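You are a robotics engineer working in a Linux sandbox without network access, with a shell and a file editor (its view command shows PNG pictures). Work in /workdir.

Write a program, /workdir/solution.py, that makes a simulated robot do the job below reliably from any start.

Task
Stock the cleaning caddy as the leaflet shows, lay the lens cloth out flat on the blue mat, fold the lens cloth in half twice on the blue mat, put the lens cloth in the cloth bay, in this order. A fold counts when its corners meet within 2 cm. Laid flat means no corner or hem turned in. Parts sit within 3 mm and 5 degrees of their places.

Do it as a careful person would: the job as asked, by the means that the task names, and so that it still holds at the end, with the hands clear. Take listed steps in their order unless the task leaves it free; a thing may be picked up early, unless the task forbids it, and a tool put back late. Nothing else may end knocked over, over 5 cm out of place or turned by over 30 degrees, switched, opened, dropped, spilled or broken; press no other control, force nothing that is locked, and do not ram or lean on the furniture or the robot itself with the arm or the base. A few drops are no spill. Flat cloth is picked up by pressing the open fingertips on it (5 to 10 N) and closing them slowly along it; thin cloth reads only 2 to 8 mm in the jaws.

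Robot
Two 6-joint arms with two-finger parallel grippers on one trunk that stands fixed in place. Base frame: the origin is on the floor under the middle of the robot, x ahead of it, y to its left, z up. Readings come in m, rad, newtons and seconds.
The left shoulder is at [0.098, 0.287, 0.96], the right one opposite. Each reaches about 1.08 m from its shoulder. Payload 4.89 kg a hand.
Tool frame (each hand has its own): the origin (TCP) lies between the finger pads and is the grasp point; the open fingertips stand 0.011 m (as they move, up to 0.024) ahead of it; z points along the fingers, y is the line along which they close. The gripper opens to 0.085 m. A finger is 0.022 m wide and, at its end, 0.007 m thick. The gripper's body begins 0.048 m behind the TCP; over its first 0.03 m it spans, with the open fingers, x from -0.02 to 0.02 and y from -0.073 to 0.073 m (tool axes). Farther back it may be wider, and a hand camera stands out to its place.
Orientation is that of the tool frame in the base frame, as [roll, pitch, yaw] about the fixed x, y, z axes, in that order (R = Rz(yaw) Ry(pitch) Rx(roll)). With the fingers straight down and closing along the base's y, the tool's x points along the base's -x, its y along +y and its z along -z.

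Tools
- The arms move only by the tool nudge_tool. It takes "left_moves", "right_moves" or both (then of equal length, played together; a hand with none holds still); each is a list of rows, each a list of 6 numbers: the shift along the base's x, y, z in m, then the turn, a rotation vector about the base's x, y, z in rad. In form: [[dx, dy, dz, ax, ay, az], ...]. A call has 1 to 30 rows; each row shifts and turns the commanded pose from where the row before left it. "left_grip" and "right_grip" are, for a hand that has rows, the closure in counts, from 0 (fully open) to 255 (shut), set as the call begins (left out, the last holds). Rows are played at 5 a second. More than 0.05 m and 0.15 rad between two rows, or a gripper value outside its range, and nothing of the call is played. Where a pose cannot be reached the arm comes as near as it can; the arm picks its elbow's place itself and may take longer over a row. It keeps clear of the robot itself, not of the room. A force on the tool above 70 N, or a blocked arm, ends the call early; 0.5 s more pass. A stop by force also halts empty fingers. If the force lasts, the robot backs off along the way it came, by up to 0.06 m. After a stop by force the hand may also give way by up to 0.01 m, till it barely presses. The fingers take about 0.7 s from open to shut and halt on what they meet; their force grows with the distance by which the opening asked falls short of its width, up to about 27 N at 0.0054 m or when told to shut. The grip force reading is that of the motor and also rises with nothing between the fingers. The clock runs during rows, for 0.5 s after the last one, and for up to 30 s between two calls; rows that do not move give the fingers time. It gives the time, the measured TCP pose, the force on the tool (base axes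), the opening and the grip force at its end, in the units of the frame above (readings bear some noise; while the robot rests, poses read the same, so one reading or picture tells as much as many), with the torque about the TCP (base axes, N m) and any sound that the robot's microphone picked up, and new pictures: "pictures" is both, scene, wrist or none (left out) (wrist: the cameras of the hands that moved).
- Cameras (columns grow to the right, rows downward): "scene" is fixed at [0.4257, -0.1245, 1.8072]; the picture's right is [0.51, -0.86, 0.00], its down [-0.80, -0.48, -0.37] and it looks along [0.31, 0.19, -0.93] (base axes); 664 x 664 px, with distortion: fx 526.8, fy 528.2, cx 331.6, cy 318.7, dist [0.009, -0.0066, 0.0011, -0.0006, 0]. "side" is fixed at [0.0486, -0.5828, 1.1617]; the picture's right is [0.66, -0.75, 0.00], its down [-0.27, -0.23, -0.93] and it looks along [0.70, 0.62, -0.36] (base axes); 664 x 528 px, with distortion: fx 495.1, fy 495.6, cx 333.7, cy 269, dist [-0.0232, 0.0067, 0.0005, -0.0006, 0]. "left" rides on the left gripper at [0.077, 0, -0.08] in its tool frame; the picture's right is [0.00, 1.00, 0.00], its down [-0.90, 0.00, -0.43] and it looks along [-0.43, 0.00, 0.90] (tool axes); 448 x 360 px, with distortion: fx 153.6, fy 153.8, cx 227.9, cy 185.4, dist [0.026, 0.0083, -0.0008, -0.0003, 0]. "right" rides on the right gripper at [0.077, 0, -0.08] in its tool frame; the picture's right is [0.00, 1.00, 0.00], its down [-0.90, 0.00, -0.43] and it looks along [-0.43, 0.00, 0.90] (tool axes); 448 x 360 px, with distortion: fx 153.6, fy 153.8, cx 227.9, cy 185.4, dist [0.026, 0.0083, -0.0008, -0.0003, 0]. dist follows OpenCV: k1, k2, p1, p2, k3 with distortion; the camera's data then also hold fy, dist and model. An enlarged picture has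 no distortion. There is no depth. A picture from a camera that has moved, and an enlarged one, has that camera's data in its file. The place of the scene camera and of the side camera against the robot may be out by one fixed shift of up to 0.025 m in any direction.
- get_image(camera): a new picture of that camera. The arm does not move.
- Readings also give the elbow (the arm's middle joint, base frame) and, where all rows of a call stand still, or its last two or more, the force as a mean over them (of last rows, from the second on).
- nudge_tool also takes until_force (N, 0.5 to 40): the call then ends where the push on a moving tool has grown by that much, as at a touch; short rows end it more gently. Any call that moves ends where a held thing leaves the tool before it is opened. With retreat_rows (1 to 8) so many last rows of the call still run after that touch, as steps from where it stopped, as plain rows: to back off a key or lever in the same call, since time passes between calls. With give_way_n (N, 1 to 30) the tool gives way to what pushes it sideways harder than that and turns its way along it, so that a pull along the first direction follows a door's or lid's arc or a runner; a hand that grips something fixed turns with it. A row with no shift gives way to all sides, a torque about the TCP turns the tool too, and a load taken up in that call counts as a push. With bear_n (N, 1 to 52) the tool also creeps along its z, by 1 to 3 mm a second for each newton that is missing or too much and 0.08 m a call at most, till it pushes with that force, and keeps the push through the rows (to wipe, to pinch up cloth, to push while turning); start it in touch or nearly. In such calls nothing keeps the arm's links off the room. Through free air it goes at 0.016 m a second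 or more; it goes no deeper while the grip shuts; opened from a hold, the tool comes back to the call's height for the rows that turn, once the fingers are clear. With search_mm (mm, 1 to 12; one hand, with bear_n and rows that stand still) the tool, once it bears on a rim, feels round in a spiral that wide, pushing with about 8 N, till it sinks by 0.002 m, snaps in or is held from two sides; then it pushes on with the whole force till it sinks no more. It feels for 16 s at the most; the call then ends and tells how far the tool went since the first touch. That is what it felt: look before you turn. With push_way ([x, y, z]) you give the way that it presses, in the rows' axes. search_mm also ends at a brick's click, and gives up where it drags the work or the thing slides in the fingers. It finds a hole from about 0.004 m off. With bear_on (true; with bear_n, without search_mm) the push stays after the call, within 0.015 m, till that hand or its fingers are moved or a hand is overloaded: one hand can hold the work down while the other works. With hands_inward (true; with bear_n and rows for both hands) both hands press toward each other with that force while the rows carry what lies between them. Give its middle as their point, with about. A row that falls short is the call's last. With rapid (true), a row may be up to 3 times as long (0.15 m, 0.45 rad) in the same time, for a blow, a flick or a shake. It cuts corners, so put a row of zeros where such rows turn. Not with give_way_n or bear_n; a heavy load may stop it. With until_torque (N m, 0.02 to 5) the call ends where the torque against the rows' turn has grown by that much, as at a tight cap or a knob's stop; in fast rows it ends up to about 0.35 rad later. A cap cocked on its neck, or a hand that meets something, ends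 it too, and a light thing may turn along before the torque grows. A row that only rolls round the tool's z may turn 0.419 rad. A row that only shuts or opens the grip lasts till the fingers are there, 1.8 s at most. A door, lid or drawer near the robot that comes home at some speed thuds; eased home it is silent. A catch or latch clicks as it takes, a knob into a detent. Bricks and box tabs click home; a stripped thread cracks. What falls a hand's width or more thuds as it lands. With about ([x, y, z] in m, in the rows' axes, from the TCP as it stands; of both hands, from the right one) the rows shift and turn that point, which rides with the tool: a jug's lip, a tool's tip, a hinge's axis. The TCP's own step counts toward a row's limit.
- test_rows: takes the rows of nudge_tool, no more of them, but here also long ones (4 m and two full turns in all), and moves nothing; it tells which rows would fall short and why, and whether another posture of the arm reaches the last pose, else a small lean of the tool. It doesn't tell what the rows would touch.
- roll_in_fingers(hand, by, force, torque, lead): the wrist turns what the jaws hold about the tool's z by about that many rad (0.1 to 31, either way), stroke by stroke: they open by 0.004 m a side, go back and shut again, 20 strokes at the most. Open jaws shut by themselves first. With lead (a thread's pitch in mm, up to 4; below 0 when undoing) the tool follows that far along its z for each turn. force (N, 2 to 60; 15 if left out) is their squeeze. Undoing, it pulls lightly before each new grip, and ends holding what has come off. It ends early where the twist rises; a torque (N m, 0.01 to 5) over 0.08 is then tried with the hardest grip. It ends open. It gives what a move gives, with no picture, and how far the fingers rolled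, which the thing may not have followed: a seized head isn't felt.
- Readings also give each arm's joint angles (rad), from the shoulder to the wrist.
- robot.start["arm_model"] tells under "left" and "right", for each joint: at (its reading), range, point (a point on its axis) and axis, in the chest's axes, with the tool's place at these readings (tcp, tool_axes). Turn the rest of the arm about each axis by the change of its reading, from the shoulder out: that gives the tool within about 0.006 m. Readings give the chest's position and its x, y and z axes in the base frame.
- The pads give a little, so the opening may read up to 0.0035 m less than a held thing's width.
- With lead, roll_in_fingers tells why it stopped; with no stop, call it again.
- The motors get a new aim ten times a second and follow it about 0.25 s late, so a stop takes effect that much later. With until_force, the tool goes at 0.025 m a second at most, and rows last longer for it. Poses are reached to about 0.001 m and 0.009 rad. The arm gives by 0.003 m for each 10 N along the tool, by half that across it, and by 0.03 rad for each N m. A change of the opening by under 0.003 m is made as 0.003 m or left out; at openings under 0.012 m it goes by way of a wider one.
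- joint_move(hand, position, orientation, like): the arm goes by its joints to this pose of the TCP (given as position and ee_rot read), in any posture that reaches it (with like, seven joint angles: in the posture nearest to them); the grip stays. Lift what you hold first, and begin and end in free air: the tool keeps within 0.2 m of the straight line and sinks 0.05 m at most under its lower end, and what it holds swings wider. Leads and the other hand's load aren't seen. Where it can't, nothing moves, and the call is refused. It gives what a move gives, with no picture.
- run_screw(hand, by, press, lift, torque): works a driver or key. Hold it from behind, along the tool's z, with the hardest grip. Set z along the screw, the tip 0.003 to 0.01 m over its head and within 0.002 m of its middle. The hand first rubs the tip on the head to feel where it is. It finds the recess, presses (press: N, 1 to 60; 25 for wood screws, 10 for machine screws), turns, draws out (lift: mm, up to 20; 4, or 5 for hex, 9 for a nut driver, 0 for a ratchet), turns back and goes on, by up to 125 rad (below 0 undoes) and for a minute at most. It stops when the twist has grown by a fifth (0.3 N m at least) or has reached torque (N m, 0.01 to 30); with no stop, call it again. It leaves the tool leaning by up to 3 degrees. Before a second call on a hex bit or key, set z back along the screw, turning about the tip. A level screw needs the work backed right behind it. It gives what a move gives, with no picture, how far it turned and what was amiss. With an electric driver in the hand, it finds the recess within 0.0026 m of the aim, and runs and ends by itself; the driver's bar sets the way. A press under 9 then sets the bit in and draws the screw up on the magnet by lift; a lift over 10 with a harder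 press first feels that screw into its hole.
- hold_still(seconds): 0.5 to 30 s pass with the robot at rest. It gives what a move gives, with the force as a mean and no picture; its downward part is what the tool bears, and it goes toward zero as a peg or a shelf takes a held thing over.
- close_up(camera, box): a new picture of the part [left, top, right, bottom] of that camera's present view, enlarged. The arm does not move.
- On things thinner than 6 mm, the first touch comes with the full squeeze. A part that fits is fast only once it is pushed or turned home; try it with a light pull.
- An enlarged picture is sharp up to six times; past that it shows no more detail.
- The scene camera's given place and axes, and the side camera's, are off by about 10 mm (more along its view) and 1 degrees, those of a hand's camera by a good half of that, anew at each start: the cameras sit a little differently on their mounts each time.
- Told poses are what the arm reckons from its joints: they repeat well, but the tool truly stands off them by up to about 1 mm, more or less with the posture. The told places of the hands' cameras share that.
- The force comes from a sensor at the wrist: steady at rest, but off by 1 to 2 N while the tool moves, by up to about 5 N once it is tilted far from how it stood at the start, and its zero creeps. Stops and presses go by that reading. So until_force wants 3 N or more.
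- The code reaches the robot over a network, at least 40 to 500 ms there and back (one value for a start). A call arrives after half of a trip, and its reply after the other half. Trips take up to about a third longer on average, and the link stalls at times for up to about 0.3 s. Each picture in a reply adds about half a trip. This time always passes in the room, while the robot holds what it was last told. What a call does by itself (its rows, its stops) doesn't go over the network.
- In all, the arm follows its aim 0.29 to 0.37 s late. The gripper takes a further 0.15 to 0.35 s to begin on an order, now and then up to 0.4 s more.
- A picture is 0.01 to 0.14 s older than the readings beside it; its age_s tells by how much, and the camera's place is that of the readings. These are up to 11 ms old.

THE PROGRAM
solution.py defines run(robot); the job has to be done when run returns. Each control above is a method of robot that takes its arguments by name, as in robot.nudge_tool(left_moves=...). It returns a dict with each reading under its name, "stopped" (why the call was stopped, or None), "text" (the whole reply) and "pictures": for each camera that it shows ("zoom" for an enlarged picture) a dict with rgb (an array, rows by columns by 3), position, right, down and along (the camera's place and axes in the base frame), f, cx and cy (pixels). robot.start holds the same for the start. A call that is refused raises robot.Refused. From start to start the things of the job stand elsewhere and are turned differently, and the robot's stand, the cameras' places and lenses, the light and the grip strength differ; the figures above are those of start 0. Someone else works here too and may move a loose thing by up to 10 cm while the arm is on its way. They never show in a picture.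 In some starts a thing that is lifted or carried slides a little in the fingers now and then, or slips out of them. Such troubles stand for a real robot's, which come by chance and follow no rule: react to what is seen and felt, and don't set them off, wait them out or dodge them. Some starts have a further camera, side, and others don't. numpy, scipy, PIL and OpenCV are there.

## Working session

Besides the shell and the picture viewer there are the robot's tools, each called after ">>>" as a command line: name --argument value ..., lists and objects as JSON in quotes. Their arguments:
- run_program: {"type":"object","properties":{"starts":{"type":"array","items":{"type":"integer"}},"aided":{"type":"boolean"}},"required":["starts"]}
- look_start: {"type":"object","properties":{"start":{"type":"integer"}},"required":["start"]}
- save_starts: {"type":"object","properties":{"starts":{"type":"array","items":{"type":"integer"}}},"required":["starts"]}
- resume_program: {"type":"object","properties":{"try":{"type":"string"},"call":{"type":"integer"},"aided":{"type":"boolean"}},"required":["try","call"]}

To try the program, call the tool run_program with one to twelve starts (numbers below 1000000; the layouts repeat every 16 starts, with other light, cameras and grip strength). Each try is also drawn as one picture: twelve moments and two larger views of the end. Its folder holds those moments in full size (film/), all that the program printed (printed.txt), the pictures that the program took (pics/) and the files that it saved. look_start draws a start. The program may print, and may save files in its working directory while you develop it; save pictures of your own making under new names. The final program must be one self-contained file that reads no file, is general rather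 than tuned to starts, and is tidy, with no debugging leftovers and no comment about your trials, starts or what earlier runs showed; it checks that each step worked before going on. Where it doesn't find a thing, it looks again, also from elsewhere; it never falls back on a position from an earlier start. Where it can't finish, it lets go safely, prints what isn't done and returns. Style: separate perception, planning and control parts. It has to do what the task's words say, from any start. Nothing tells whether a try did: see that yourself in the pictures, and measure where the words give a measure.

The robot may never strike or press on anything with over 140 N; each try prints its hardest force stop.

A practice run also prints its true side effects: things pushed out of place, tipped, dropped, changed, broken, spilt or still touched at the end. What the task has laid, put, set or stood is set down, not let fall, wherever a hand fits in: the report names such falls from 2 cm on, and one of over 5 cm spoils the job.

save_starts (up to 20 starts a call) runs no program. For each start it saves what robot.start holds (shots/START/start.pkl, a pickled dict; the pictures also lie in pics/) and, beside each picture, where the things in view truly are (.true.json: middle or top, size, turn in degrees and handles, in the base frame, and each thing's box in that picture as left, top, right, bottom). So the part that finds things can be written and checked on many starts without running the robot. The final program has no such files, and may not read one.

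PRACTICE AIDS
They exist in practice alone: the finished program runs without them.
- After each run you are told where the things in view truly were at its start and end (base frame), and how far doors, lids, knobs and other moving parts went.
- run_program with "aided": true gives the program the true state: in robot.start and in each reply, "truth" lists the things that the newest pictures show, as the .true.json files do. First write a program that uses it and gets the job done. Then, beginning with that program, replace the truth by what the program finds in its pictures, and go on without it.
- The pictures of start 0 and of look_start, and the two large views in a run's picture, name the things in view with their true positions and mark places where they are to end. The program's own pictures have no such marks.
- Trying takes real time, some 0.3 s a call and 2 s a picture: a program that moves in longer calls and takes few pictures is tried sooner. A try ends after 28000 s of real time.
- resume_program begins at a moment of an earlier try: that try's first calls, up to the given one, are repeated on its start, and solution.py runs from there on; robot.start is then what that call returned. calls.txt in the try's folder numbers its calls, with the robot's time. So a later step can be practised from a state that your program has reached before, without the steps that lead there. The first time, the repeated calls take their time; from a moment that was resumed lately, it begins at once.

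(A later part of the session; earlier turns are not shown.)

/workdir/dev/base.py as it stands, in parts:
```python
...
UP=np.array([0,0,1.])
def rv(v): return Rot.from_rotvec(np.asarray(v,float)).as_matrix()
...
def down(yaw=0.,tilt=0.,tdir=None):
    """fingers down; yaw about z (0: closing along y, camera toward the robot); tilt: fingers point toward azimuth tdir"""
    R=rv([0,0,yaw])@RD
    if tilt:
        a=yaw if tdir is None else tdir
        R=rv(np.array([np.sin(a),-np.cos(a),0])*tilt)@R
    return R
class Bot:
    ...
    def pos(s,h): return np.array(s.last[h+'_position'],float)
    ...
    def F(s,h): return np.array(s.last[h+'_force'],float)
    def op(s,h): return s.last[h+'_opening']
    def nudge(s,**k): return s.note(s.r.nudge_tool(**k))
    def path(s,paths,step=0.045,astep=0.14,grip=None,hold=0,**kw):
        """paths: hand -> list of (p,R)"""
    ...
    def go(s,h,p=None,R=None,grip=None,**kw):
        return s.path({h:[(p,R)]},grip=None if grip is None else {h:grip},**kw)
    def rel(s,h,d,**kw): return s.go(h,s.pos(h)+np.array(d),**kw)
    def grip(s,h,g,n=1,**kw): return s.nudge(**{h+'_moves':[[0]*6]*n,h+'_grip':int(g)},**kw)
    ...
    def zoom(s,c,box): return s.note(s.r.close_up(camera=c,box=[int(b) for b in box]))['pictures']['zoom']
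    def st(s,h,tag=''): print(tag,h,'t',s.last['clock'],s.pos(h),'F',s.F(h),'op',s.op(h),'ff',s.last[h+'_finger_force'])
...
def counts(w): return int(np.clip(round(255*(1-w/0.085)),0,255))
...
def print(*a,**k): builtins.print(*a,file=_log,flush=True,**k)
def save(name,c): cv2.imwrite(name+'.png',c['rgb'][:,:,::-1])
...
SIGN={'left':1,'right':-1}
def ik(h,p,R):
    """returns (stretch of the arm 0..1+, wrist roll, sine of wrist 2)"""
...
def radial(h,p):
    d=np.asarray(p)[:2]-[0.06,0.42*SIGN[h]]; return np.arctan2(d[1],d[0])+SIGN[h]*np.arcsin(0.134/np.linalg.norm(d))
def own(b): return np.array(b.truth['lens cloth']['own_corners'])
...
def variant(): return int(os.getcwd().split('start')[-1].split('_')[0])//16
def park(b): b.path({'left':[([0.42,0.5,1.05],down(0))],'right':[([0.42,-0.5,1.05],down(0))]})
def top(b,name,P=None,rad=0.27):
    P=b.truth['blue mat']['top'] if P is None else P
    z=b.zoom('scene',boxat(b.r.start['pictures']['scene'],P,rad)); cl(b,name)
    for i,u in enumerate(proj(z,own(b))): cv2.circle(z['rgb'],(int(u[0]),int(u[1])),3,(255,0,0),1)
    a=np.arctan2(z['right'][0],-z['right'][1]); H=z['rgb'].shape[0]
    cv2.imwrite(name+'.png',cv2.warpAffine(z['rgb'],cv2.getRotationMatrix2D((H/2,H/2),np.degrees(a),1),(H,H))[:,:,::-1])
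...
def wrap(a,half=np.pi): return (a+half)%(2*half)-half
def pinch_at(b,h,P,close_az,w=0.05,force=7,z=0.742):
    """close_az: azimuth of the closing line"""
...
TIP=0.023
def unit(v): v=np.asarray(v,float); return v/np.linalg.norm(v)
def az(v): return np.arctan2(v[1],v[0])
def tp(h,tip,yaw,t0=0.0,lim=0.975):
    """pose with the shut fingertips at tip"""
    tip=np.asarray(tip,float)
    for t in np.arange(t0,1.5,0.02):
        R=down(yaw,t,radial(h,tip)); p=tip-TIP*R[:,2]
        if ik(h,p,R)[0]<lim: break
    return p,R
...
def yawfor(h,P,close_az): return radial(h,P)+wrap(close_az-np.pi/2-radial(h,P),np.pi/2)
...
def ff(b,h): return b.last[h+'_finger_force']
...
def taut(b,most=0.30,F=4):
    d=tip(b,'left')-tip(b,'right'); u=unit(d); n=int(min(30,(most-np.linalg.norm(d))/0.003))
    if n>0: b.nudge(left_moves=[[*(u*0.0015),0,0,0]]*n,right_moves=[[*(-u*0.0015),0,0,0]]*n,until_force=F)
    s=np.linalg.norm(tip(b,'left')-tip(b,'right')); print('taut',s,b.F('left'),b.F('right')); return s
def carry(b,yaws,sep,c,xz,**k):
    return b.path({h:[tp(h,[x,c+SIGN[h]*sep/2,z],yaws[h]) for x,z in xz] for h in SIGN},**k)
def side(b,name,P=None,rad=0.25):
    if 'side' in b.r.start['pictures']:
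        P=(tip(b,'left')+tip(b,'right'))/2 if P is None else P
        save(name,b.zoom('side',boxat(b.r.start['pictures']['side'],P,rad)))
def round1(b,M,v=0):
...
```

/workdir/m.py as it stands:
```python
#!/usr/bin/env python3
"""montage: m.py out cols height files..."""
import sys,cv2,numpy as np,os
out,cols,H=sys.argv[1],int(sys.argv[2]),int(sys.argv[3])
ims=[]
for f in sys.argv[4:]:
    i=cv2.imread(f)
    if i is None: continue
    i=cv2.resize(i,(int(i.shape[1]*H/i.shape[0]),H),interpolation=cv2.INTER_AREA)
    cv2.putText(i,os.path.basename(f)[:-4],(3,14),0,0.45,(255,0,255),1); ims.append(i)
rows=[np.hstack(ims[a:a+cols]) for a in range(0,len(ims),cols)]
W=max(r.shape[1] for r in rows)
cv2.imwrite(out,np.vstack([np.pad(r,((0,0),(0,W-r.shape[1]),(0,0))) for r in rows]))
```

```bash
cd /workdir && for s in 14 30 46 62 78 94 110 126; do echo == $s; grep -v cloth runs/012_start$s/log.txt | cut -c1-130 | tail -n +4; done; python3 m.py v/a.png 5 300 $(for s in 14 30 46 62 126; do for n in s1 top1 s2 s3 top2; do echo runs/012_start$s/$n.png; done; done)
```

```text
== 14
taut 0.21354457033890759 [ 1.3 -2.4  0. ] [-0.5  2.8  0.9]
pinched left t 53.7 [0.7095 0.0317 0.7672] F [-0.3  1.2  6.5] op 0.0 ff 35.2
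pinched right t 53.7 [ 0.7112 -0.1713  0.7682] F [-1.8 -0.1  7.2] op 0.0019 ff 44.1
taut 0.2891763309534155 [ 1.7 -0.8  0.3] [-0.3  0.   0. ]
== 30
taut 0.2153671243769809 [-0.1 -2.6 -0.2] [ 0.   2.5 -0.1]
pinched left t 51.1 [0.7094 0.0312 0.7679] F [-1.9  1.4  7.9] op 0.0 ff 24.3
pinched right t 51.1 [ 0.7215 -0.143   0.7669] F [-1.3 -0.3  6.4] op 0.0 ff 24.6
taut 0.26000909312968845 [ 0.3 -0.2  1. ] [ 0.4  0.4 -0.3]
== 46
taut 0.21523273870121035 [-1.  -2.9  0.2] [-0.4  2.8  0.1]
pinched left t 61.8 [0.6905 0.0128 0.7668] F [ 0.9 -0.1  6.1] op 0.0 ff 29.6
pinched right t 61.8 [ 0.6996 -0.1218  0.7678] F [-2.1 -0.8  9.1] op 0.0 ff 29.6
taut 0.22078519445493447 [ 0.5  0.  -0.9] [-0.2  0.9  0.1]
== 62
taut 0.21427768391451688 [ 0.3 -2.8 -0.2] [-0.1  2.7  0.4]
pinched left t 55.6 [0.6874 0.0045 0.7679] F [-0.9  1.3  5. ] op 0.0 ff 29.0
pinched right t 55.6 [ 0.7017 -0.1209  0.7672] F [-1.4 -1.1  5.7] op 0.0 ff 34.5
taut 0.21197338381164182 [ 0.5  0.8 -0.5] [0.2 0.5 0. ]
== 78
taut 0.21453042128192976 [ 0.4 -3.5  0.6] [0.3 2.9 0. ]
pinched left t 53.8 [0.7005 0.0136 0.7676] F [-1.6  0.5  7.3] op 0.0 ff 18.1
pinched right t 53.8 [ 0.7133 -0.1064  0.7667] F [-1.6 -0.8  7.5] op 0.0007 ff 22.6
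taut 0.20680429259981492 [-0.1 -0.8  0.4] [ 0.1  0.4 -0.2]
== 94
taut 0.21434073493822942 [-0.6 -2.4  0. ] [0.  2.9 0.2]
pinched left t 55.6 [0.7081 0.0148 0.7673] F [ 0.7 14.4  7.4] op 0.002 ff 36.7
pinched right t 55.6 [ 0.7181 -0.122   0.7676] F [ -3.7 -13.7   5.8] op 0.0 ff 29.5
taut 0.21742199464913578 [-0.2  0.1 -1. ] [0.5 1.1 0.4]
== 110
taut 0.22279298811172962 [ 0.4 -1.1  0.4] [0.  1.  0.4]
pinched left t 58.6 [0.7022 0.0266 0.7667] F [-1.6  0.7  6.4] op 0.0 ff 16.4
pinched right t 58.6 [ 0.7168 -0.1413  0.7681] F [-0.7  1.7  6.7] op 0.0076 ff 11.6
taut 0.2551424579411399 [-0.1 -0.5  0.4] [-0.1  0.5 -0.1]
== 126
taut 0.22053962109057634 [-0.2 -2.8  0.2] [0.  2.8 0.2]
pinched left t 57.0 [0.7141 0.0323 0.767 ] F [-1.1  0.4  7.2] op 0.0 ff 35.1
pinched right t 57.0 [ 0.7188 -0.1482  0.7677] F [-2.7 -0.3  8.6] op 0.0 ff 34.7
taut 0.2663067827580852 [ 0.6 -0.3 -0.3] [-0.1  0.5  0.2]
```

View /workdir/v/a.png

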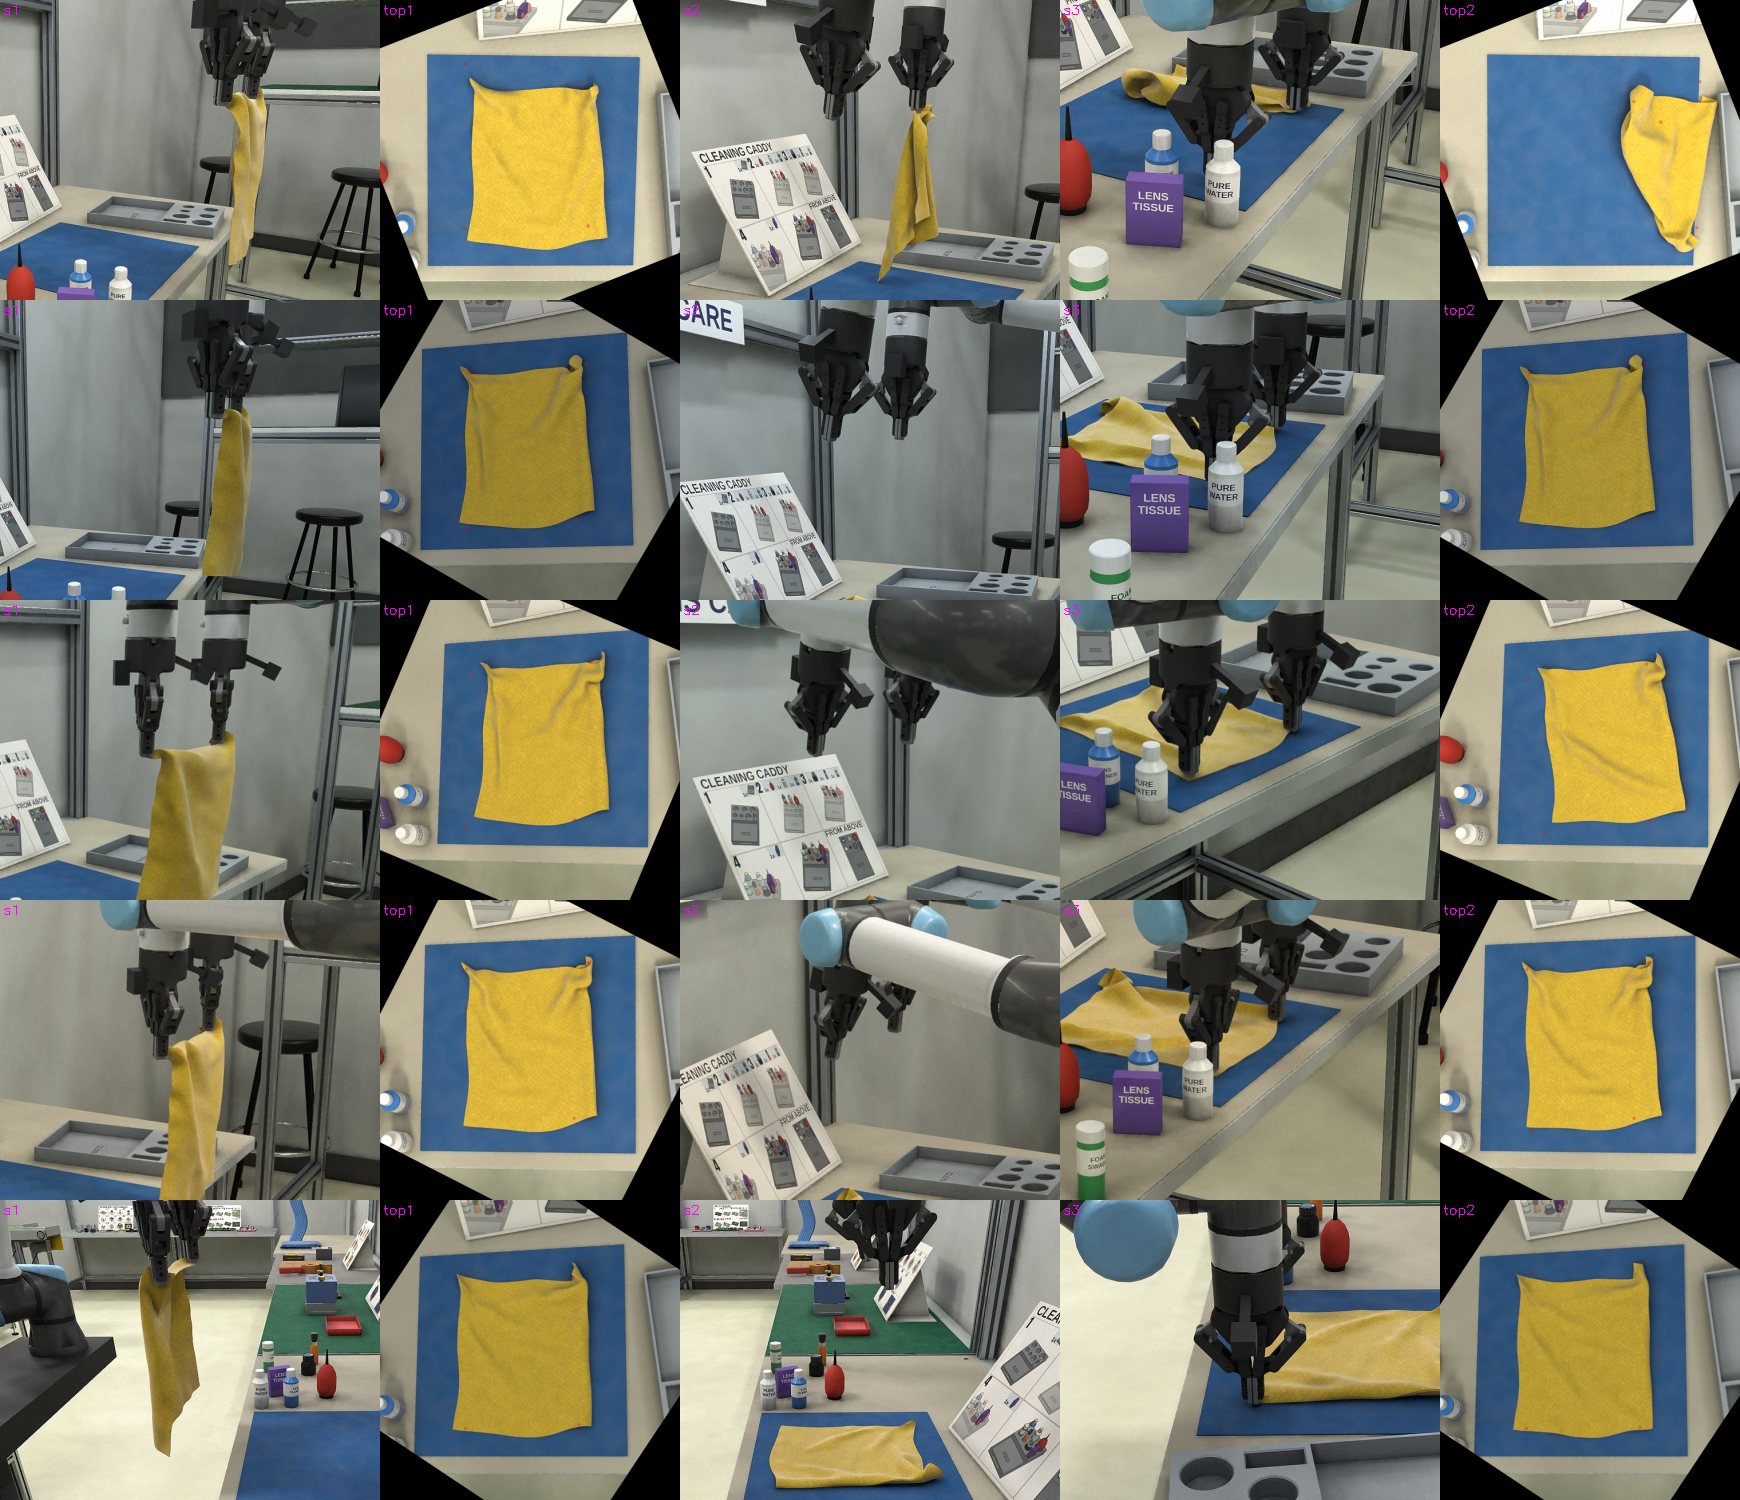

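```bash
cd /workdir && cat > dev/e11.py <<'EOF'
def run(robot):
    b=Bot(robot); v=variant(); M=np.array(b.truth['blue mat']['top']); c=M[1]
    round1(b,M); b.go('left',[0.42,0.5,1.05],down(0)); h='right'; Z=[[0]*6]
    def trial(tag,P,a,w,force,mode):
        y=yawfor(h,P,a)
        b.path({h:[tp(h,[*P[:2],0.80],y),tp(h,[*P[:2],0.748],y)]},grip={h:counts(w)})
        t0=b.last['clock']
        if mode=='one': b.rel(h,[0,0,-0.03],step=0.005,until_force=3)
        else: b.nudge(right_moves=Z*2,bear_n=force)
        t1=b.last['clock']; z=b.pos(h)[2]; f=b.F(h)[2]
        if mode in('one','two'): b.nudge(right_moves=Z*2,bear_n=force,right_grip=255)
        elif mode=='steps':
            for u in list(np.arange(w-0.01,0.011,-0.01))+[0]: b.nudge(right_moves=Z,bear_n=force,right_grip=counts(u))
        elif mode=='plain': b.grip(h,255)
        t2=b.last['clock']
        s=f"{tag} {mode} w {w} f {force} az {a:.1f} z {z:.4f} F {f} t {t1-t0:.1f} {t2-t1:.1f} -> z {b.pos(h)[2]:.4f} F {b.F(h)[2]} op {b.op(h)} ff {ff(b,h)}"
        save(tag+'a',b.zoom(h,[150,170,310,295]))
        b.rel(h,[0,0,0.04],step=0.02); save(tag+'b',b.zoom(h,[150,170,310,295]))
        print(s,'| lifted op',b.op(h),ff(b,h),'top',b.truth['lens cloth']['top_z'])
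        b.rel(h,[0,0,-0.038],step=0.02); b.nudge(right_moves=Z,bear_n=4); b.nudge(right_moves=Z*2,bear_n=4,right_grip=counts(w)); b.rel(h,[0,0,0.04])
    mode,force=[('one',7),('two',7),('steps',7),('plain',7),('two',10),('two',4)][v%6]
    pts=[(0.74,c),(0.78,c+0.04),(0.78,c-0.05),(0.84,c),(0.74,c-0.03),(0.8,c)]
    for i,w in enumerate([0.035,0.045,0.055,0.07,0.045,0.085]):
        trial('t%d'%i,pts[i],[0,0,0,0,np.pi/2,np.pi/2][i],w,force,mode)
    park(b); top(b,'top')
EOF
cat dev/base.py dev/e11.py > solution.py
```

```text
(no output)
```

>>> run_program --starts '[14,30,46,62,78,94]' --aided true

```text
start 14: the program ran to its end; ended at 139 s after 78 calls; force stops 0; side effects: none; picture: runs/013_start14/film.png
truly, at the start (base frame, m): cleaning caddy middle [0.79, -0.414, 0.755], turned 96.0 degrees; lens cleaner bottle middle [0.714, 0.153, 0.786], turned -45.0 degrees; rinse bottle middle [0.643, 0.147, 0.786], turned -80.0 degrees; air blower middle [0.799, 0.206, 0.801], turned -88.0 degrees; swab tube middle [0.646, 0.393, 0.782], turned -19.0 degrees; lens brush middle [0.775, 0.454, 0.787], turned 88.0 degrees; loupe middle [0.757, 0.372, 0.767], turned 134.0 degrees; lens tissue pack middle [0.684, 0.22, 0.776], turned -158.0 degrees; lens cloth middle [0.906, 0.259, 0.747], its own corners [[0.894, 0.351, 0.756], [0.889, 0.133, 0.741], [0.914, 0.297, 0.744], [0.916, 0.204, 0.757]], 35% lying open; blue mat top [0.818, -0.075, 0.742], turned -90.0 degrees; cloth bay top [0.855, -0.406, 0.744], turned 96.0 degrees
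truly, at the end (base frame, m): cleaning caddy middle [0.79, -0.414, 0.755], turned 96.0 degrees; lens cleaner bottle middle [0.714, 0.153, 0.786], turned -45.0 degrees; rinse bottle middle [0.643, 0.147, 0.786], turned -80.0 degrees; air blower middle [0.799, 0.206, 0.801], turned -88.0 degrees; swab tube middle [0.646, 0.393, 0.782], turned -19.0 degrees; lens brush middle [0.775, 0.454, 0.787], turned 88.0 degrees; loupe middle [0.757, 0.372, 0.767], turned 134.0 degrees; lens tissue pack middle [0.684, 0.22, 0.776], turned -158.0 degrees; lens cloth middle [0.815, -0.103, 0.752], its own corners [[0.892, 0.055, 0.751], [0.95, -0.164, 0.743], [0.692, -0.155, 0.743], [0.73, -0.004, 0.743]], 47% lying open; blue mat top [0.818, -0.075, 0.742], turned -90.0 degrees; cloth bay top [0.855, -0.406, 0.744], turned 96.0 degrees

start 30: the program ran to its end; ended at 143 s after 78 calls; force stops 0; side effects: none; picture: runs/013_start30/film.png
truly, at the start (base frame, m): cleaning caddy middle [0.79, -0.413, 0.755], turned 96.0 degrees; lens cleaner bottle middle [0.713, 0.153, 0.786], turned -45.0 degrees; rinse bottle middle [0.643, 0.147, 0.786], turned -80.0 degrees; air blower middle [0.799, 0.206, 0.801], turned -88.0 degrees; swab tube middle [0.646, 0.393, 0.782], turned -19.0 degrees; lens brush middle [0.775, 0.454, 0.787], turned 88.0 degrees; loupe middle [0.757, 0.372, 0.767], turned 134.0 degrees; lens tissue pack middle [0.684, 0.22, 0.776], turned -158.0 degrees; lens cloth middle [0.906, 0.26, 0.747], its own corners [[0.894, 0.352, 0.756], [0.889, 0.134, 0.741], [0.914, 0.298, 0.744], [0.916, 0.205, 0.757]], 35% lying open; blue mat top [0.818, -0.075, 0.742], turned -90.0 degrees; cloth bay top [0.855, -0.406, 0.744], turned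 96.0 degrees
truly, at the end (base frame, m): cleaning caddy middle [0.79, -0.413, 0.755], turned 96.0 degrees; lens cleaner bottle middle [0.713, 0.153, 0.786], turned -45.0 degrees; rinse bottle middle [0.643, 0.147, 0.786], turned -80.0 degrees; air blower middle [0.799, 0.206, 0.801], turned -88.0 degrees; swab tube middle [0.646, 0.393, 0.782], turned -19.0 degrees; lens brush middle [0.775, 0.454, 0.787], turned 88.0 degrees; loupe middle [0.757, 0.372, 0.767], turned 134.0 degrees; lens tissue pack middle [0.684, 0.22, 0.776], turned -158.0 degrees; lens cloth middle [0.804, -0.095, 0.753], its own corners [[0.893, 0.042, 0.753], [0.952, -0.15, 0.743], [0.681, -0.165, 0.743], [0.685, -0.007, 0.743]], 54% lying open; blue mat top [0.818, -0.075, 0.742], turned -90.0 degrees; cloth bay top [0.855, -0.406, 0.744], turned 96.0 degrees

start 46: the program ran to its end; ended at 203 s after 102 calls; force stops 0; side effects: none; picture: runs/013_start46/film.png
truly, at the start (base frame, m): cleaning caddy middle [0.79, -0.414, 0.755], turned 96.0 degrees; lens cleaner bottle middle [0.714, 0.153, 0.786], turned -45.0 degrees; rinse bottle middle [0.643, 0.147, 0.786], turned -80.0 degrees; air blower middle [0.799, 0.206, 0.801], turned -88.0 degrees; swab tube middle [0.646, 0.393, 0.782], turned -19.0 degrees; lens brush middle [0.775, 0.454, 0.787], turned 88.0 degrees; loupe middle [0.757, 0.372, 0.767], turned 134.0 degrees; lens tissue pack middle [0.684, 0.22, 0.776], turned -158.0 degrees; lens cloth middle [0.906, 0.259, 0.747], its own corners [[0.894, 0.351, 0.756], [0.889, 0.133, 0.741], [0.914, 0.297, 0.744], [0.916, 0.204, 0.757]], 35% lying open; blue mat top [0.818, -0.075, 0.742], turned -90.0 degrees; cloth bay top [0.855, -0.406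, 0.744], turned 96.0 degrees
truly, at the end (base frame, m): cleaning caddy middle [0.79, -0.414, 0.755], turned 96.0 degrees; lens cleaner bottle middle [0.714, 0.153, 0.786], turned -45.0 degrees; rinse bottle middle [0.643, 0.147, 0.786], turned -80.0 degrees; air blower middle [0.799, 0.206, 0.801], turned -88.0 degrees; swab tube middle [0.646, 0.393, 0.782], turned -19.0 degrees; lens brush middle [0.775, 0.454, 0.787], turned 88.0 degrees; loupe middle [0.757, 0.372, 0.767], turned 134.0 degrees; lens tissue pack middle [0.684, 0.22, 0.776], turned -158.0 degrees; lens cloth middle [0.798, -0.088, 0.752], its own corners [[0.906, 0.038, 0.752], [0.931, -0.129, 0.743], [0.69, -0.156, 0.743], [0.697, 0.009, 0.744]], 47% lying open; blue mat top [0.818, -0.075, 0.742], turned -90.0 degrees; cloth bay top [0.855, -0.406, 0.744], turned 96.0 degrees

start 62: the program ran to its end; ended at 133 s after 78 calls; force stops 0; side effects: none; picture: runs/013_start62/film.png
truly, at the start (base frame, m): cleaning caddy middle [0.79, -0.413, 0.755], turned 96.0 degrees; lens cleaner bottle middle [0.713, 0.153, 0.786], turned -45.0 degrees; rinse bottle middle [0.643, 0.147, 0.786], turned -80.0 degrees; air blower middle [0.799, 0.206, 0.801], turned -88.0 degrees; swab tube middle [0.646, 0.393, 0.782], turned -19.0 degrees; lens brush middle [0.775, 0.454, 0.787], turned 88.0 degrees; loupe middle [0.757, 0.372, 0.767], turned 134.0 degrees; lens tissue pack middle [0.684, 0.22, 0.776], turned -158.0 degrees; lens cloth middle [0.906, 0.26, 0.747], its own corners [[0.894, 0.352, 0.756], [0.889, 0.134, 0.741], [0.914, 0.298, 0.744], [0.916, 0.205, 0.757]], 35% lying open; blue mat top [0.818, -0.075, 0.742], turned -90.0 degrees; cloth bay top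 [0.855, -0.406, 0.744], turned 96.0 degrees
truly, at the end (base frame, m): cleaning caddy middle [0.79, -0.413, 0.755], turned 96.0 degrees; lens cleaner bottle middle [0.713, 0.153, 0.786], turned -45.0 degrees; rinse bottle middle [0.643, 0.147, 0.786], turned -80.0 degrees; air blower middle [0.799, 0.206, 0.801], turned -88.0 degrees; swab tube middle [0.646, 0.393, 0.782], turned -19.0 degrees; lens brush middle [0.775, 0.454, 0.787], turned 88.0 degrees; loupe middle [0.757, 0.372, 0.767], turned 134.0 degrees; lens tissue pack middle [0.684, 0.22, 0.776], turned -158.0 degrees; lens cloth middle [0.811, -0.094, 0.75], its own corners [[0.897, 0.064, 0.748], [0.943, -0.187, 0.743], [0.69, -0.153, 0.743], [0.685, -0.017, 0.743]], 55% lying open; blue mat top [0.818, -0.075, 0.742], turned -90.0 degrees; cloth bay top [0.855, -0.406, 0.744], turned 96.0 degrees

start 78: the program ran to its end; ended at 135 s after 78 calls; force stops 0; side effects: none; picture: runs/013_start78/film.png
truly, at the start (base frame, m): cleaning caddy middle [0.79, -0.414, 0.755], turned 96.0 degrees; lens cleaner bottle middle [0.714, 0.153, 0.786], turned -45.0 degrees; rinse bottle middle [0.643, 0.147, 0.786], turned -80.0 degrees; air blower middle [0.799, 0.206, 0.801], turned -88.0 degrees; swab tube middle [0.646, 0.393, 0.782], turned -19.0 degrees; lens brush middle [0.775, 0.454, 0.787], turned 88.0 degrees; loupe middle [0.757, 0.372, 0.767], turned 134.0 degrees; lens tissue pack middle [0.684, 0.22, 0.776], turned -158.0 degrees; lens cloth middle [0.906, 0.259, 0.747], its own corners [[0.894, 0.351, 0.756], [0.889, 0.133, 0.741], [0.914, 0.297, 0.744], [0.916, 0.204, 0.757]], 35% lying open; blue mat top [0.818, -0.075, 0.742], turned -90.0 degrees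; cloth bay top [0.855, -0.406, 0.744], turned 96.0 degrees
truly, at the end (base frame, m): cleaning caddy middle [0.79, -0.414, 0.755], turned 96.0 degrees; lens cleaner bottle middle [0.714, 0.153, 0.786], turned -45.0 degrees; rinse bottle middle [0.643, 0.147, 0.786], turned -80.0 degrees; air blower middle [0.799, 0.206, 0.801], turned -88.0 degrees; swab tube middle [0.646, 0.393, 0.782], turned -19.0 degrees; lens brush middle [0.775, 0.454, 0.787], turned 88.0 degrees; loupe middle [0.757, 0.372, 0.767], turned 134.0 degrees; lens tissue pack middle [0.684, 0.22, 0.776], turned -158.0 degrees; lens cloth middle [0.806, -0.096, 0.754], its own corners [[0.904, 0.044, 0.752], [0.946, -0.192, 0.743], [0.691, -0.138, 0.743], [0.693, -0.001, 0.743]], 53% lying open; blue mat top [0.818, -0.075, 0.742], turned -90.0 degrees; cloth bay top [0.855, -0.406, 0.744], turned 96.0 degrees

start 94: the program ran to its end; ended at 128 s after 78 calls; force stops 1, the hardest at 70 N; side effects: none; picture: runs/013_start94/film.png
truly, at the start (base frame, m): cleaning caddy middle [0.79, -0.414, 0.755], turned 96.0 degrees; lens cleaner bottle middle [0.714, 0.153, 0.786], turned -45.0 degrees; rinse bottle middle [0.643, 0.147, 0.786], turned -80.0 degrees; air blower middle [0.799, 0.206, 0.801], turned -88.0 degrees; swab tube middle [0.646, 0.393, 0.782], turned -19.0 degrees; lens brush middle [0.775, 0.454, 0.787], turned 88.0 degrees; loupe middle [0.757, 0.372, 0.767], turned 134.0 degrees; lens tissue pack middle [0.684, 0.22, 0.776], turned -158.0 degrees; lens cloth middle [0.906, 0.259, 0.747], its own corners [[0.894, 0.351, 0.756], [0.889, 0.133, 0.741], [0.914, 0.297, 0.744], [0.916, 0.204, 0.757]], 35% lying open; blue mat top [0.818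, -0.075, 0.742], turned -90.0 degrees; cloth bay top [0.855, -0.406, 0.744], turned 96.0 degrees
truly, at the end (base frame, m): cleaning caddy middle [0.79, -0.414, 0.755], turned 96.0 degrees; lens cleaner bottle middle [0.714, 0.153, 0.786], turned -45.0 degrees; rinse bottle middle [0.643, 0.147, 0.786], turned -80.0 degrees; air blower middle [0.799, 0.206, 0.801], turned -88.0 degrees; swab tube middle [0.646, 0.393, 0.782], turned -19.0 degrees; lens brush middle [0.775, 0.454, 0.787], turned 88.0 degrees; loupe middle [0.757, 0.372, 0.767], turned 134.0 degrees; lens tissue pack middle [0.684, 0.22, 0.776], turned -158.0 degrees; lens cloth middle [0.808, -0.103, 0.748], its own corners [[0.918, 0.057, 0.745], [0.966, -0.18, 0.743], [0.685, -0.183, 0.743], [0.708, 0.005, 0.743]], 62% lying open; blue mat top [0.818, -0.075, 0.742], turned -90.0 degrees; cloth bay top [0.855, -0.406, 0.744], turned 96.0 degrees
```

```bash
cd /workdir; for s in 14 30 46 62 78 94; do echo == $s; grep '^t[0-9]' runs/013_start$s/log.txt | cut -c1-170; done; python3 m.py v/a.png 6 220 $(for s in 14 46 62; do for k in a b; do for n in 0 1 2 3 4 5; do echo runs/013_start$s/t$n$k.png; done; done; done)
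```

```text
== 14
t0 one w 0.035 f 7 az 0.0 z 0.7665 F 1.8 t 1.3 2.3 -> z 0.7677 F 6.0 op 0.0019 ff 39.6 | lifted op 0.0019 39.8 top 0.793
t1 one w 0.045 f 7 az 0.0 z 0.7655 F 2.0 t 1.3 5.9 -> z 0.7677 F 7.9 op 0.0026 ff 17.3 | lifted op 0.0026 17.0 top 0.801
t2 one w 0.055 f 7 az 0.0 z 0.7640 F 2.6 t 1.3 6.0 -> z 0.7683 F 7.3 op 0.0029 ff 14.6 | lifted op 0.0026 11.4 top 0.796
t3 one w 0.07 f 7 az 0.0 z 0.7597 F 1.1 t 1.6 3.3 -> z 0.7675 F 7.3 op 0.0035 ff 44.2 | lifted op 0.0035 43.5 top 0.806
t4 one w 0.045 f 7 az 1.6 z 0.7662 F 1.5 t 1.4 5.9 -> z 0.7677 F 8.3 op 0.0026 ff 15.6 | lifted op 0.0026 15.7 top 0.796
t5 one w 0.085 f 7 az 1.6 z 0.7570 F 1.7 t 1.8 5.9 -> z 0.7679 F 6.3 op 0.0045 ff 9.7 | lifted op 0.0038 8.7 top 0.81
== 30
t0 two w 0.035 f 7 az 0.0 z 0.7662 F 3.1 t 1.2 6.0 -> z 0.7670 F 6.5 op 0.004 ff 5.3 | lifted op 0.0008 29.6 top 0.782
t1 two w 0.045 f 7 az 0.0 z 0.7656 F 0.6 t 1.2 5.9 -> z 0.7670 F 7.1 op 0.0025 ff 6.8 | lifted op 0.0025 6.1 top 0.801
t2 two w 0.055 f 7 az 0.0 z 0.7653 F 0.8 t 1.2 6.0 -> z 0.7669 F 6.7 op 0.0025 ff 11.6 | lifted op 0.0025 11.4 top 0.808
t3 two w 0.07 f 7 az 0.0 z 0.7657 F 0.3 t 1.2 2.4 -> z 0.7671 F 7.8 op 0.0027 ff 29.5 | lifted op 0.0027 29.9 top 0.792
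t4 two w 0.045 f 7 az 1.6 z 0.7660 F 0.3 t 1.2 6.0 -> z 0.7670 F 5.7 op 0.0032 ff 3.9 | lifted op 0.002 29.3 top 0.793
t5 two w 0.085 f 7 az 1.6 z 0.7655 F 0.6 t 1.2 6.0 -> z 0.7672 F 7.2 op 0.004 ff 10.8 | lifted op 0.004 10.5 top 0.812
== 46
t0 steps w 0.035 f 7 az 0.0 z 0.7671 F 3.0 t 1.4 5.6 -> z 0.7682 F 6.6 op 0.0022 ff 36.2 | lifted op 0.0022 36.1 top 0.794
t1 steps w 0.045 f 7 az 0.0 z 0.7660 F 0.8 t 1.5 6.9 -> z 0.7678 F 6.7 op 0.0022 ff 36.4 | lifted op 0.0022 35.9 top 0.797
t2 steps w 0.055 f 7 az 0.0 z 0.7659 F 0.7 t 1.4 8.8 -> z 0.7681 F 7.2 op 0.0029 ff 36.4 | lifted op 0.0029 36.6 top 0.793
t3 steps w 0.07 f 7 az 0.0 z 0.7658 F 0.8 t 1.4 14.5 -> z 0.7684 F 8.0 op 0.0022 ff 4.8 | lifted op 0.0011 2.7 top 0.783
t4 steps w 0.045 f 7 az 1.6 z 0.7666 F 0.8 t 1.4 11.1 -> z 0.7692 F 6.3 op 0.0025 ff 13.8 | lifted op 0.0025 15.1 top 0.8
t5 steps w 0.085 f 7 az 1.6 z 0.7660 F 0.7 t 1.4 20.9 -> z 0.7689 F 8.1 op 0.0058 ff 6.1 | lifted op 0.0029 36.4 top 0.794
== 62
t0 plain w 0.035 f 7 az 0.0 z 0.7666 F 1.8 t 1.1 5.7 -> z 0.7677 F 4.2 op 0.0024 ff 8.1 | lifted op 0.002 6.8 top 0.791
t1 plain w 0.045 f 7 az 0.0 z 0.7659 F 0.5 t 1.1 2.9 -> z 0.7677 F 4.3 op 0.002 ff 40.6 | lifted op 0.002 41.4 top 0.792
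t2 plain w 0.055 f 7 az 0.0 z 0.7653 F 0.4 t 1.1 5.8 -> z 0.7675 F 4.5 op 0.0024 ff 13.5 | lifted op 0.0024 14.3 top 0.8
t3 plain w 0.07 f 7 az 0.0 z 0.7665 F 0.3 t 1.1 3.7 -> z 0.7678 F 4.5 op 0.0064 ff 34.5 | lifted op 0.0059 33.4 top 0.802
t4 plain w 0.045 f 7 az 1.6 z 0.7654 F 0.7 t 1.0 2.3 -> z 0.7678 F 6.3 op 0.002 ff 35.8 | lifted op 0.002 35.4 top 0.811
t5 plain w 0.085 f 7 az 1.6 z 0.7660 F 0.3 t 1.1 2.9 -> z 0.7675 F 4.0 op 0.0029 ff 42.8 | lifted op 0.0029 43.0 top 0.801
== 78
t0 two w 0.035 f 10 az 0.0 z 0.7660 F 4.9 t 1.1 5.9 -> z 0.7669 F 10.2 op 0.0029 ff 2.9 | lifted op 0.0025 2.5 top 0.793
t1 two w 0.045 f 10 az 0.0 z 0.7642 F 4.0 t 1.1 5.9 -> z 0.7666 F 9.5 op 0.0029 ff 10.3 | lifted op 0.0025 8.7 top 0.791
t2 two w 0.055 f 10 az 0.0 z 0.7638 F 0.7 t 1.1 3.5 -> z 0.7670 F 9.5 op 0.0029 ff 23.0 | lifted op 0.0025 23.2 top 0.799
t3 two w 0.07 f 10 az 0.0 z 0.7624 F 0.2 t 1.1 2.7 -> z 0.7673 F 9.4 op 0.0022 ff 22.3 | lifted op 0.0022 21.7 top 0.788
t4 two w 0.045 f 10 az 1.6 z 0.7646 F 3.5 t 1.2 2.8 -> z 0.7668 F 9.5 op 0.0079 ff 14.3 | lifted op 0.0068 11.6 top 0.793
t5 two w 0.085 f 10 az 1.6 z 0.7633 F 1.3 t 1.2 5.9 -> z 0.7671 F 9.2 op 0.0036 ff 6.2 | lifted op 0.0029 4.4 top 0.797
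== 94
t0 two w 0.035 f 4 az 0.0 z 0.7681 F 0.4 t 1.0 1.7 -> z 0.7673 F 5.0 op 0.0 ff 27.8 | lifted op 0.0 27.9 top 0.775
t1 two w 0.045 f 4 az 0.0 z 0.7691 F 0.6 t 1.1 5.8 -> z 0.7675 F 3.9 op 0.0047 ff 3.9 | lifted op 0.0016 36.8 top 0.787
t2 two w 0.055 f 4 az 0.0 z 0.7697 F 0.9 t 1.1 2.4 -> z 0.7694 F 4.9 op 0.002 ff 36.9 | lifted op 0.002 37.0 top 0.798
t3 two w 0.07 f 4 az 0.0 z 0.7678 F 0.5 t 1.1 5.8 -> z 0.7673 F 4.7 op 0.0 ff 0.3 | lifted op 0.0 0.1 top 0.77
t4 two w 0.045 f 4 az 1.6 z 0.7692 F 0.8 t 1.1 5.8 -> z 0.7679 F 3.8 op 0.0039 ff 4.0 | lifted op 0.002 36.8 top 0.799
t5 two w 0.085 f 4 az 1.6 z 0.7677 F 0.4 t 1.2 2.7 -> z 0.7683 F 5.3 op 0.0016 ff 36.6 | lifted op 0.0016 36.5 top 0.794
```

View /workdir/v/a.png

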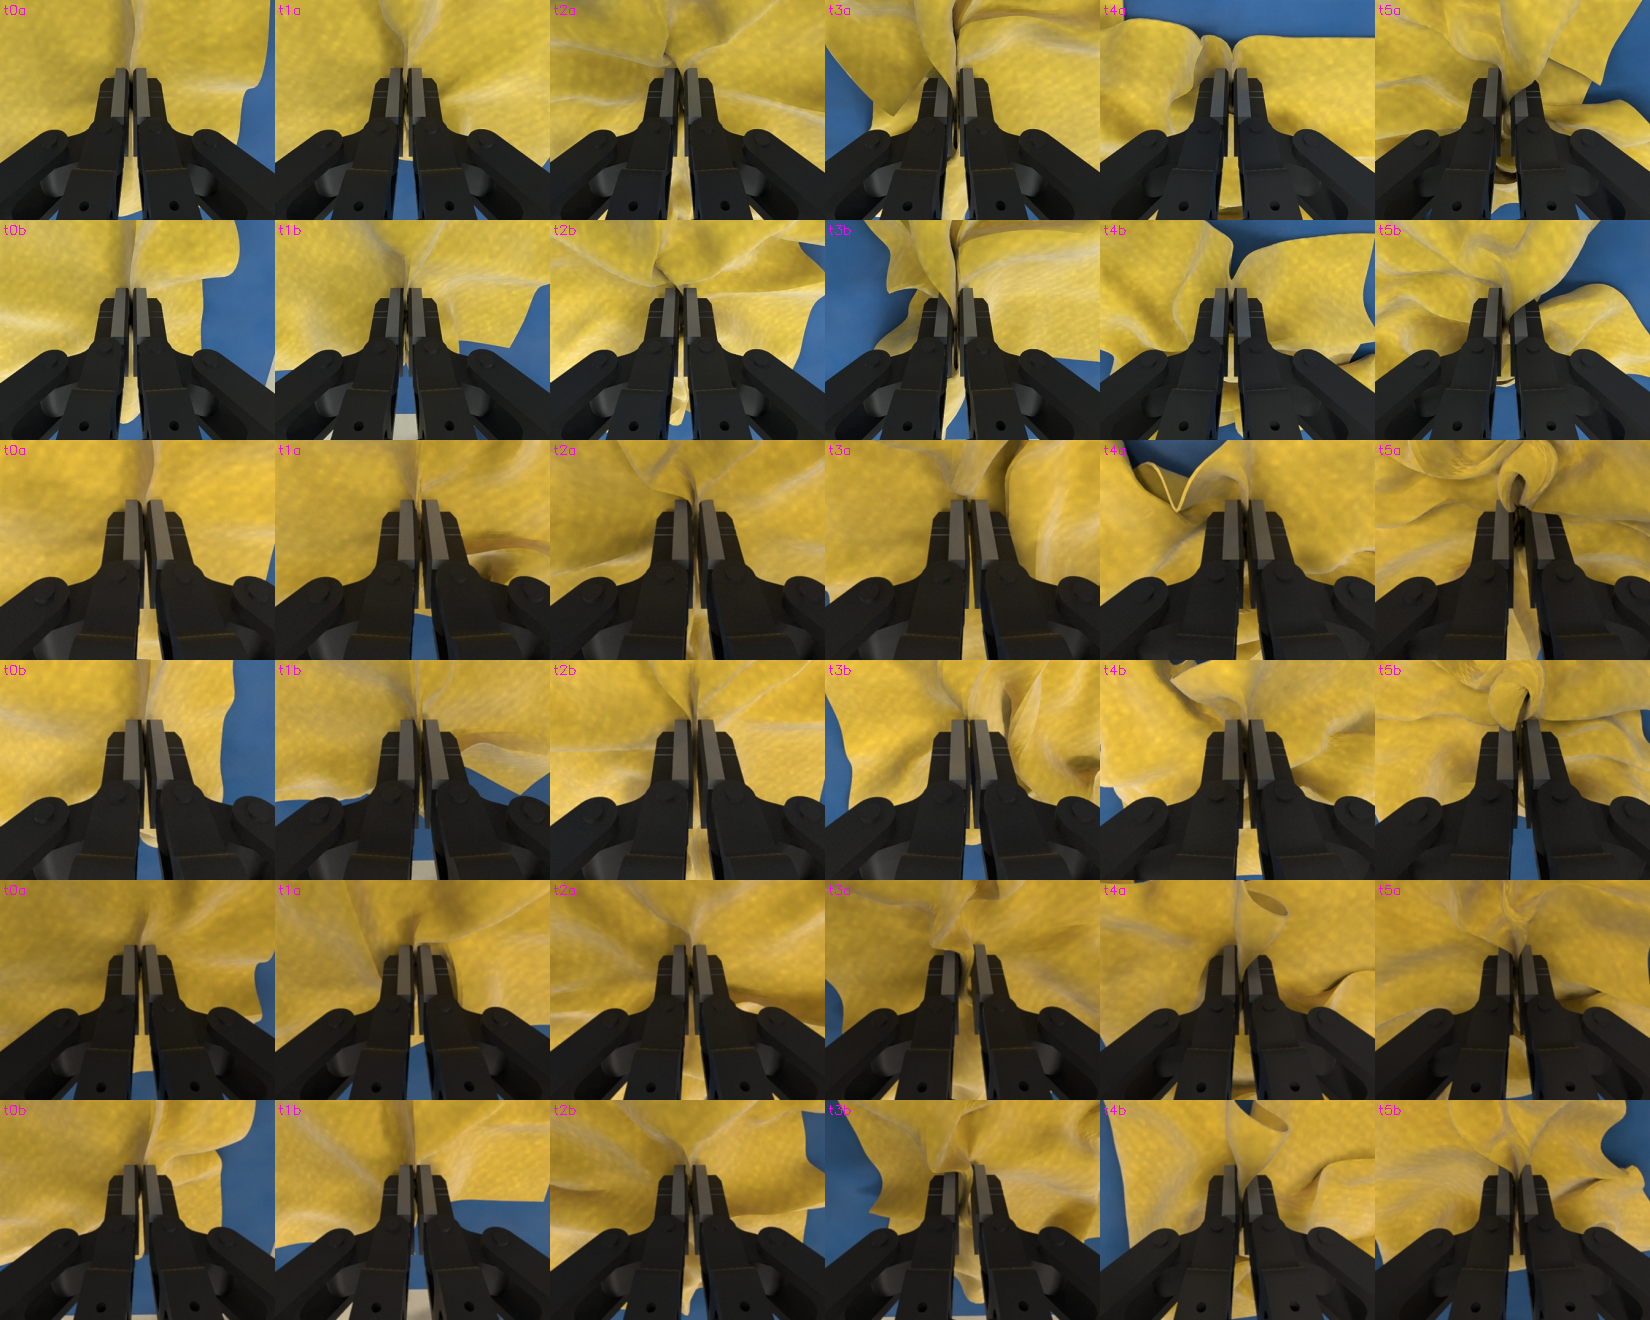

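```bash
cd /workdir && cat >> dev/base.py <<'EOF'
ZC=0.7445
def short(w): return 0.011*(w/0.085)**2.7
def tp(h,tip,yaw,t0=0.0,lim=0.975,level=False):
    """pose with the shut fingertips at tip; level: lean about the closing line only"""
    tip=np.asarray(tip,float); a=radial(h,tip)
    if level: a=a+wrap(yaw-a,np.pi/2)
    for t in np.arange(t0,1.5,0.02):
        R=down(yaw,t,a); p=tip-TIP*R[:,2]
        if ik(h,p,R)[0]<lim: break
    return p,R
def low(h,P,yaw,z):
    p,R=tp(h,[P[0],P[1],z],yaw,level=True); return p+[0,0,0.011*np.hypot(*R[:2,2])],R
DN=[0,0,-1]
def rows(b,d,n,**k): return b.nudge(**{h+'_moves':[[*(np.asarray(d[h],float)/n),0,0,0]]*n for h in d},**k)
def pinch2(b,G,w,force=7,slack=None):
    """G: hand -> (xy, yaw)"""
    b.path({h:[low(h,P,y,ZC+0.07),low(h,P,y,ZC+0.003-short(w))] for h,(P,y) in G.items()},grip={h:counts(w) for h in G})
    O={h:np.zeros(3) for h in G}
    rows(b,O,5,bear_n=force,push_way=DN); f=[b.F(h)[2] for h in G]
    if slack: rows(b,slack,3,bear_n=force,push_way=DN)
    t=b.last['clock']; rows(b,O,2,bear_n=force,push_way=DN,**{h+'_grip':255 for h in G})
    print('pinched',np.array(f),'%.1f'%(b.last['clock']-t),[(b.op(h),ff(b,h)) for h in G],'tilt',np.array([np.arccos(-b.R(h)[2,2]) for h in G]))
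def grabAB(b):
    A,B=own(b)[:2]; P=A+np.array([-0.707,-0.707,0])*0.011
    b.path({'right':[([0.6,-0.2,1.0],None)],'left':[([P[0],P[1],0.92],down(0.785))]},grip={'left':counts(0.055)})
    b.go('left',[P[0],P[1],0.772],step=0.03)
    for w in (0.035,0.015,0): b.grip('left',counts(w))
    b.st('left')
    yr=pinch_at(b,'right',B+[-0.015,-0.005,0],np.pi/2+0.7,w=0.05,z=0.74); yaws={'left':0.785,'right':yr}
    b.path({h:[tp(h,tip(b,h)+[0,0,0.15],yaws[h])] for h in SIGN},step=0.03)
    return yaws,0.20
def grabend(b,s,style,w,m=0.010,m2=0.011):
    """s=+1: far corners"""
    C=own(b); K=C[np.argsort(-s*C[:,0])[:2]]; K=K[np.argsort(-K[:,1])]; G={}; out={}; slack={}
    e0=unit((K[1]-K[0])*[1,1,0]); n=-s*np.cross(UP,e0)
    for h,p in zip(('left','right'),K):
        e=e0*SIGN[h]; d=unit(e+n); a=w/2+m
        P,cz,o={'par':(p+n*a+e*m2,az(n),-n),'perp':(p+e*a+n*m2,az(e),-e),'diag':(p+d*(w/2+m+0.011),az(d)+np.pi/2,-d*0),'tip':(p+d*(a+0.008),az(d),-d)}[style]
        y=yawfor(h,P,cz)
        if style=='par': y=-SIGN[h]*np.pi/2+wrap(y-np.pi/2,np.pi/2)
        G[h]=(P,y); out[h]=o*w/2; slack[h]=e*abs(e@[np.cos(cz),np.sin(cz),0])*w/2
    pinch2(b,G,w,slack=None if style=='par' else slack)
    turn=wrap(az(tip(b,'left')-tip(b,'right'))-np.pi/2); yaws={h:G[h][1]-turn for h in G}
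    sep=np.linalg.norm(tip(b,'left')-tip(b,'right'))-0.004
    b.path({h:[tp(h,tip(b,h)+[0,0,0.06],G[h][1])] for h in SIGN},step=0.03)
    return yaws,sep,{h:rv([0,0,-turn])@out[h] for h in out}
def lay(b,M,s,yaws,sep,tag,w=0.04,out=None,xe=None,shake=0):
    """s=+1: forward"""
    c=M[1]; xe=M[0]-0.025+s*0.125 if xe is None else xe; x0=xe-s*0.32
    carry(b,yaws,sep,c,[(M[0]-0.03,1.08)],step=0.035); sep=taut(b)-0.006
    for i in range(shake): b.nudge(**{h+'_moves':[[0.05,0,0,0,0,0],[-0.1,0,0,0,0,0],[0.1,0,0,0,0,0],[-0.05,0,0,0,0,0]] for h in SIGN},rapid=True)
    side(b,'s'+tag,(tip(b,'left')+tip(b,'right'))/2-[0,0,0.15])
    carry(b,yaws,sep,c,[(x0,1.07),(x0+s*0.03,1.01),(xe-s*0.07,0.785),(xe,0.757)],step=0.03)
    b.path({h:[low(h,[xe,c+SIGN[h]*sep/2],yaws[h],ZC+0.002)] for h in SIGN}); O={h:np.zeros(3) for h in SIGN}
    g=dict(left_grip=counts(w),right_grip=counts(w))
    if out:
        rows(b,O,4,bear_n=5,push_way=DN); rows(b,O,4,bear_n=5,push_way=DN,**g)
        rows(b,out,4,bear_n=4,push_way=DN)
    else: rows(b,O,2,**g)
    b.path({h:[tp(h,tip(b,h)+[0,0,0.1],yaws[h])] for h in SIGN})
    park(b); top(b,'top'+tag)
EOF
cat > dev/e12.py <<'EOF'
def run(robot):
    b=Bot(robot); v=variant(); M=np.array(b.truth['blue mat']['top'])
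    lay(b,M,-1,*grabAB(b),'1',shake=v%2)
    y,sep,out=grabend(b,1,'perp',0.04); lay(b,M,1,y,sep,'2',0.04,out if v%2 else None)
    style,w,press=[('par',.04,1),('par',.04,0),('perp',.04,1),('perp',.04,0),('diag',.04,1),('tip',.04,1),('par',.05,1),('perp',.05,1)][v%8]
    y,sep,out=grabend(b,-1,style,w); lay(b,M,-1,y,sep,'3',w,out if press else None)
EOF
cat dev/base.py dev/e12.py > solution.py
```

```text
(no output)
```

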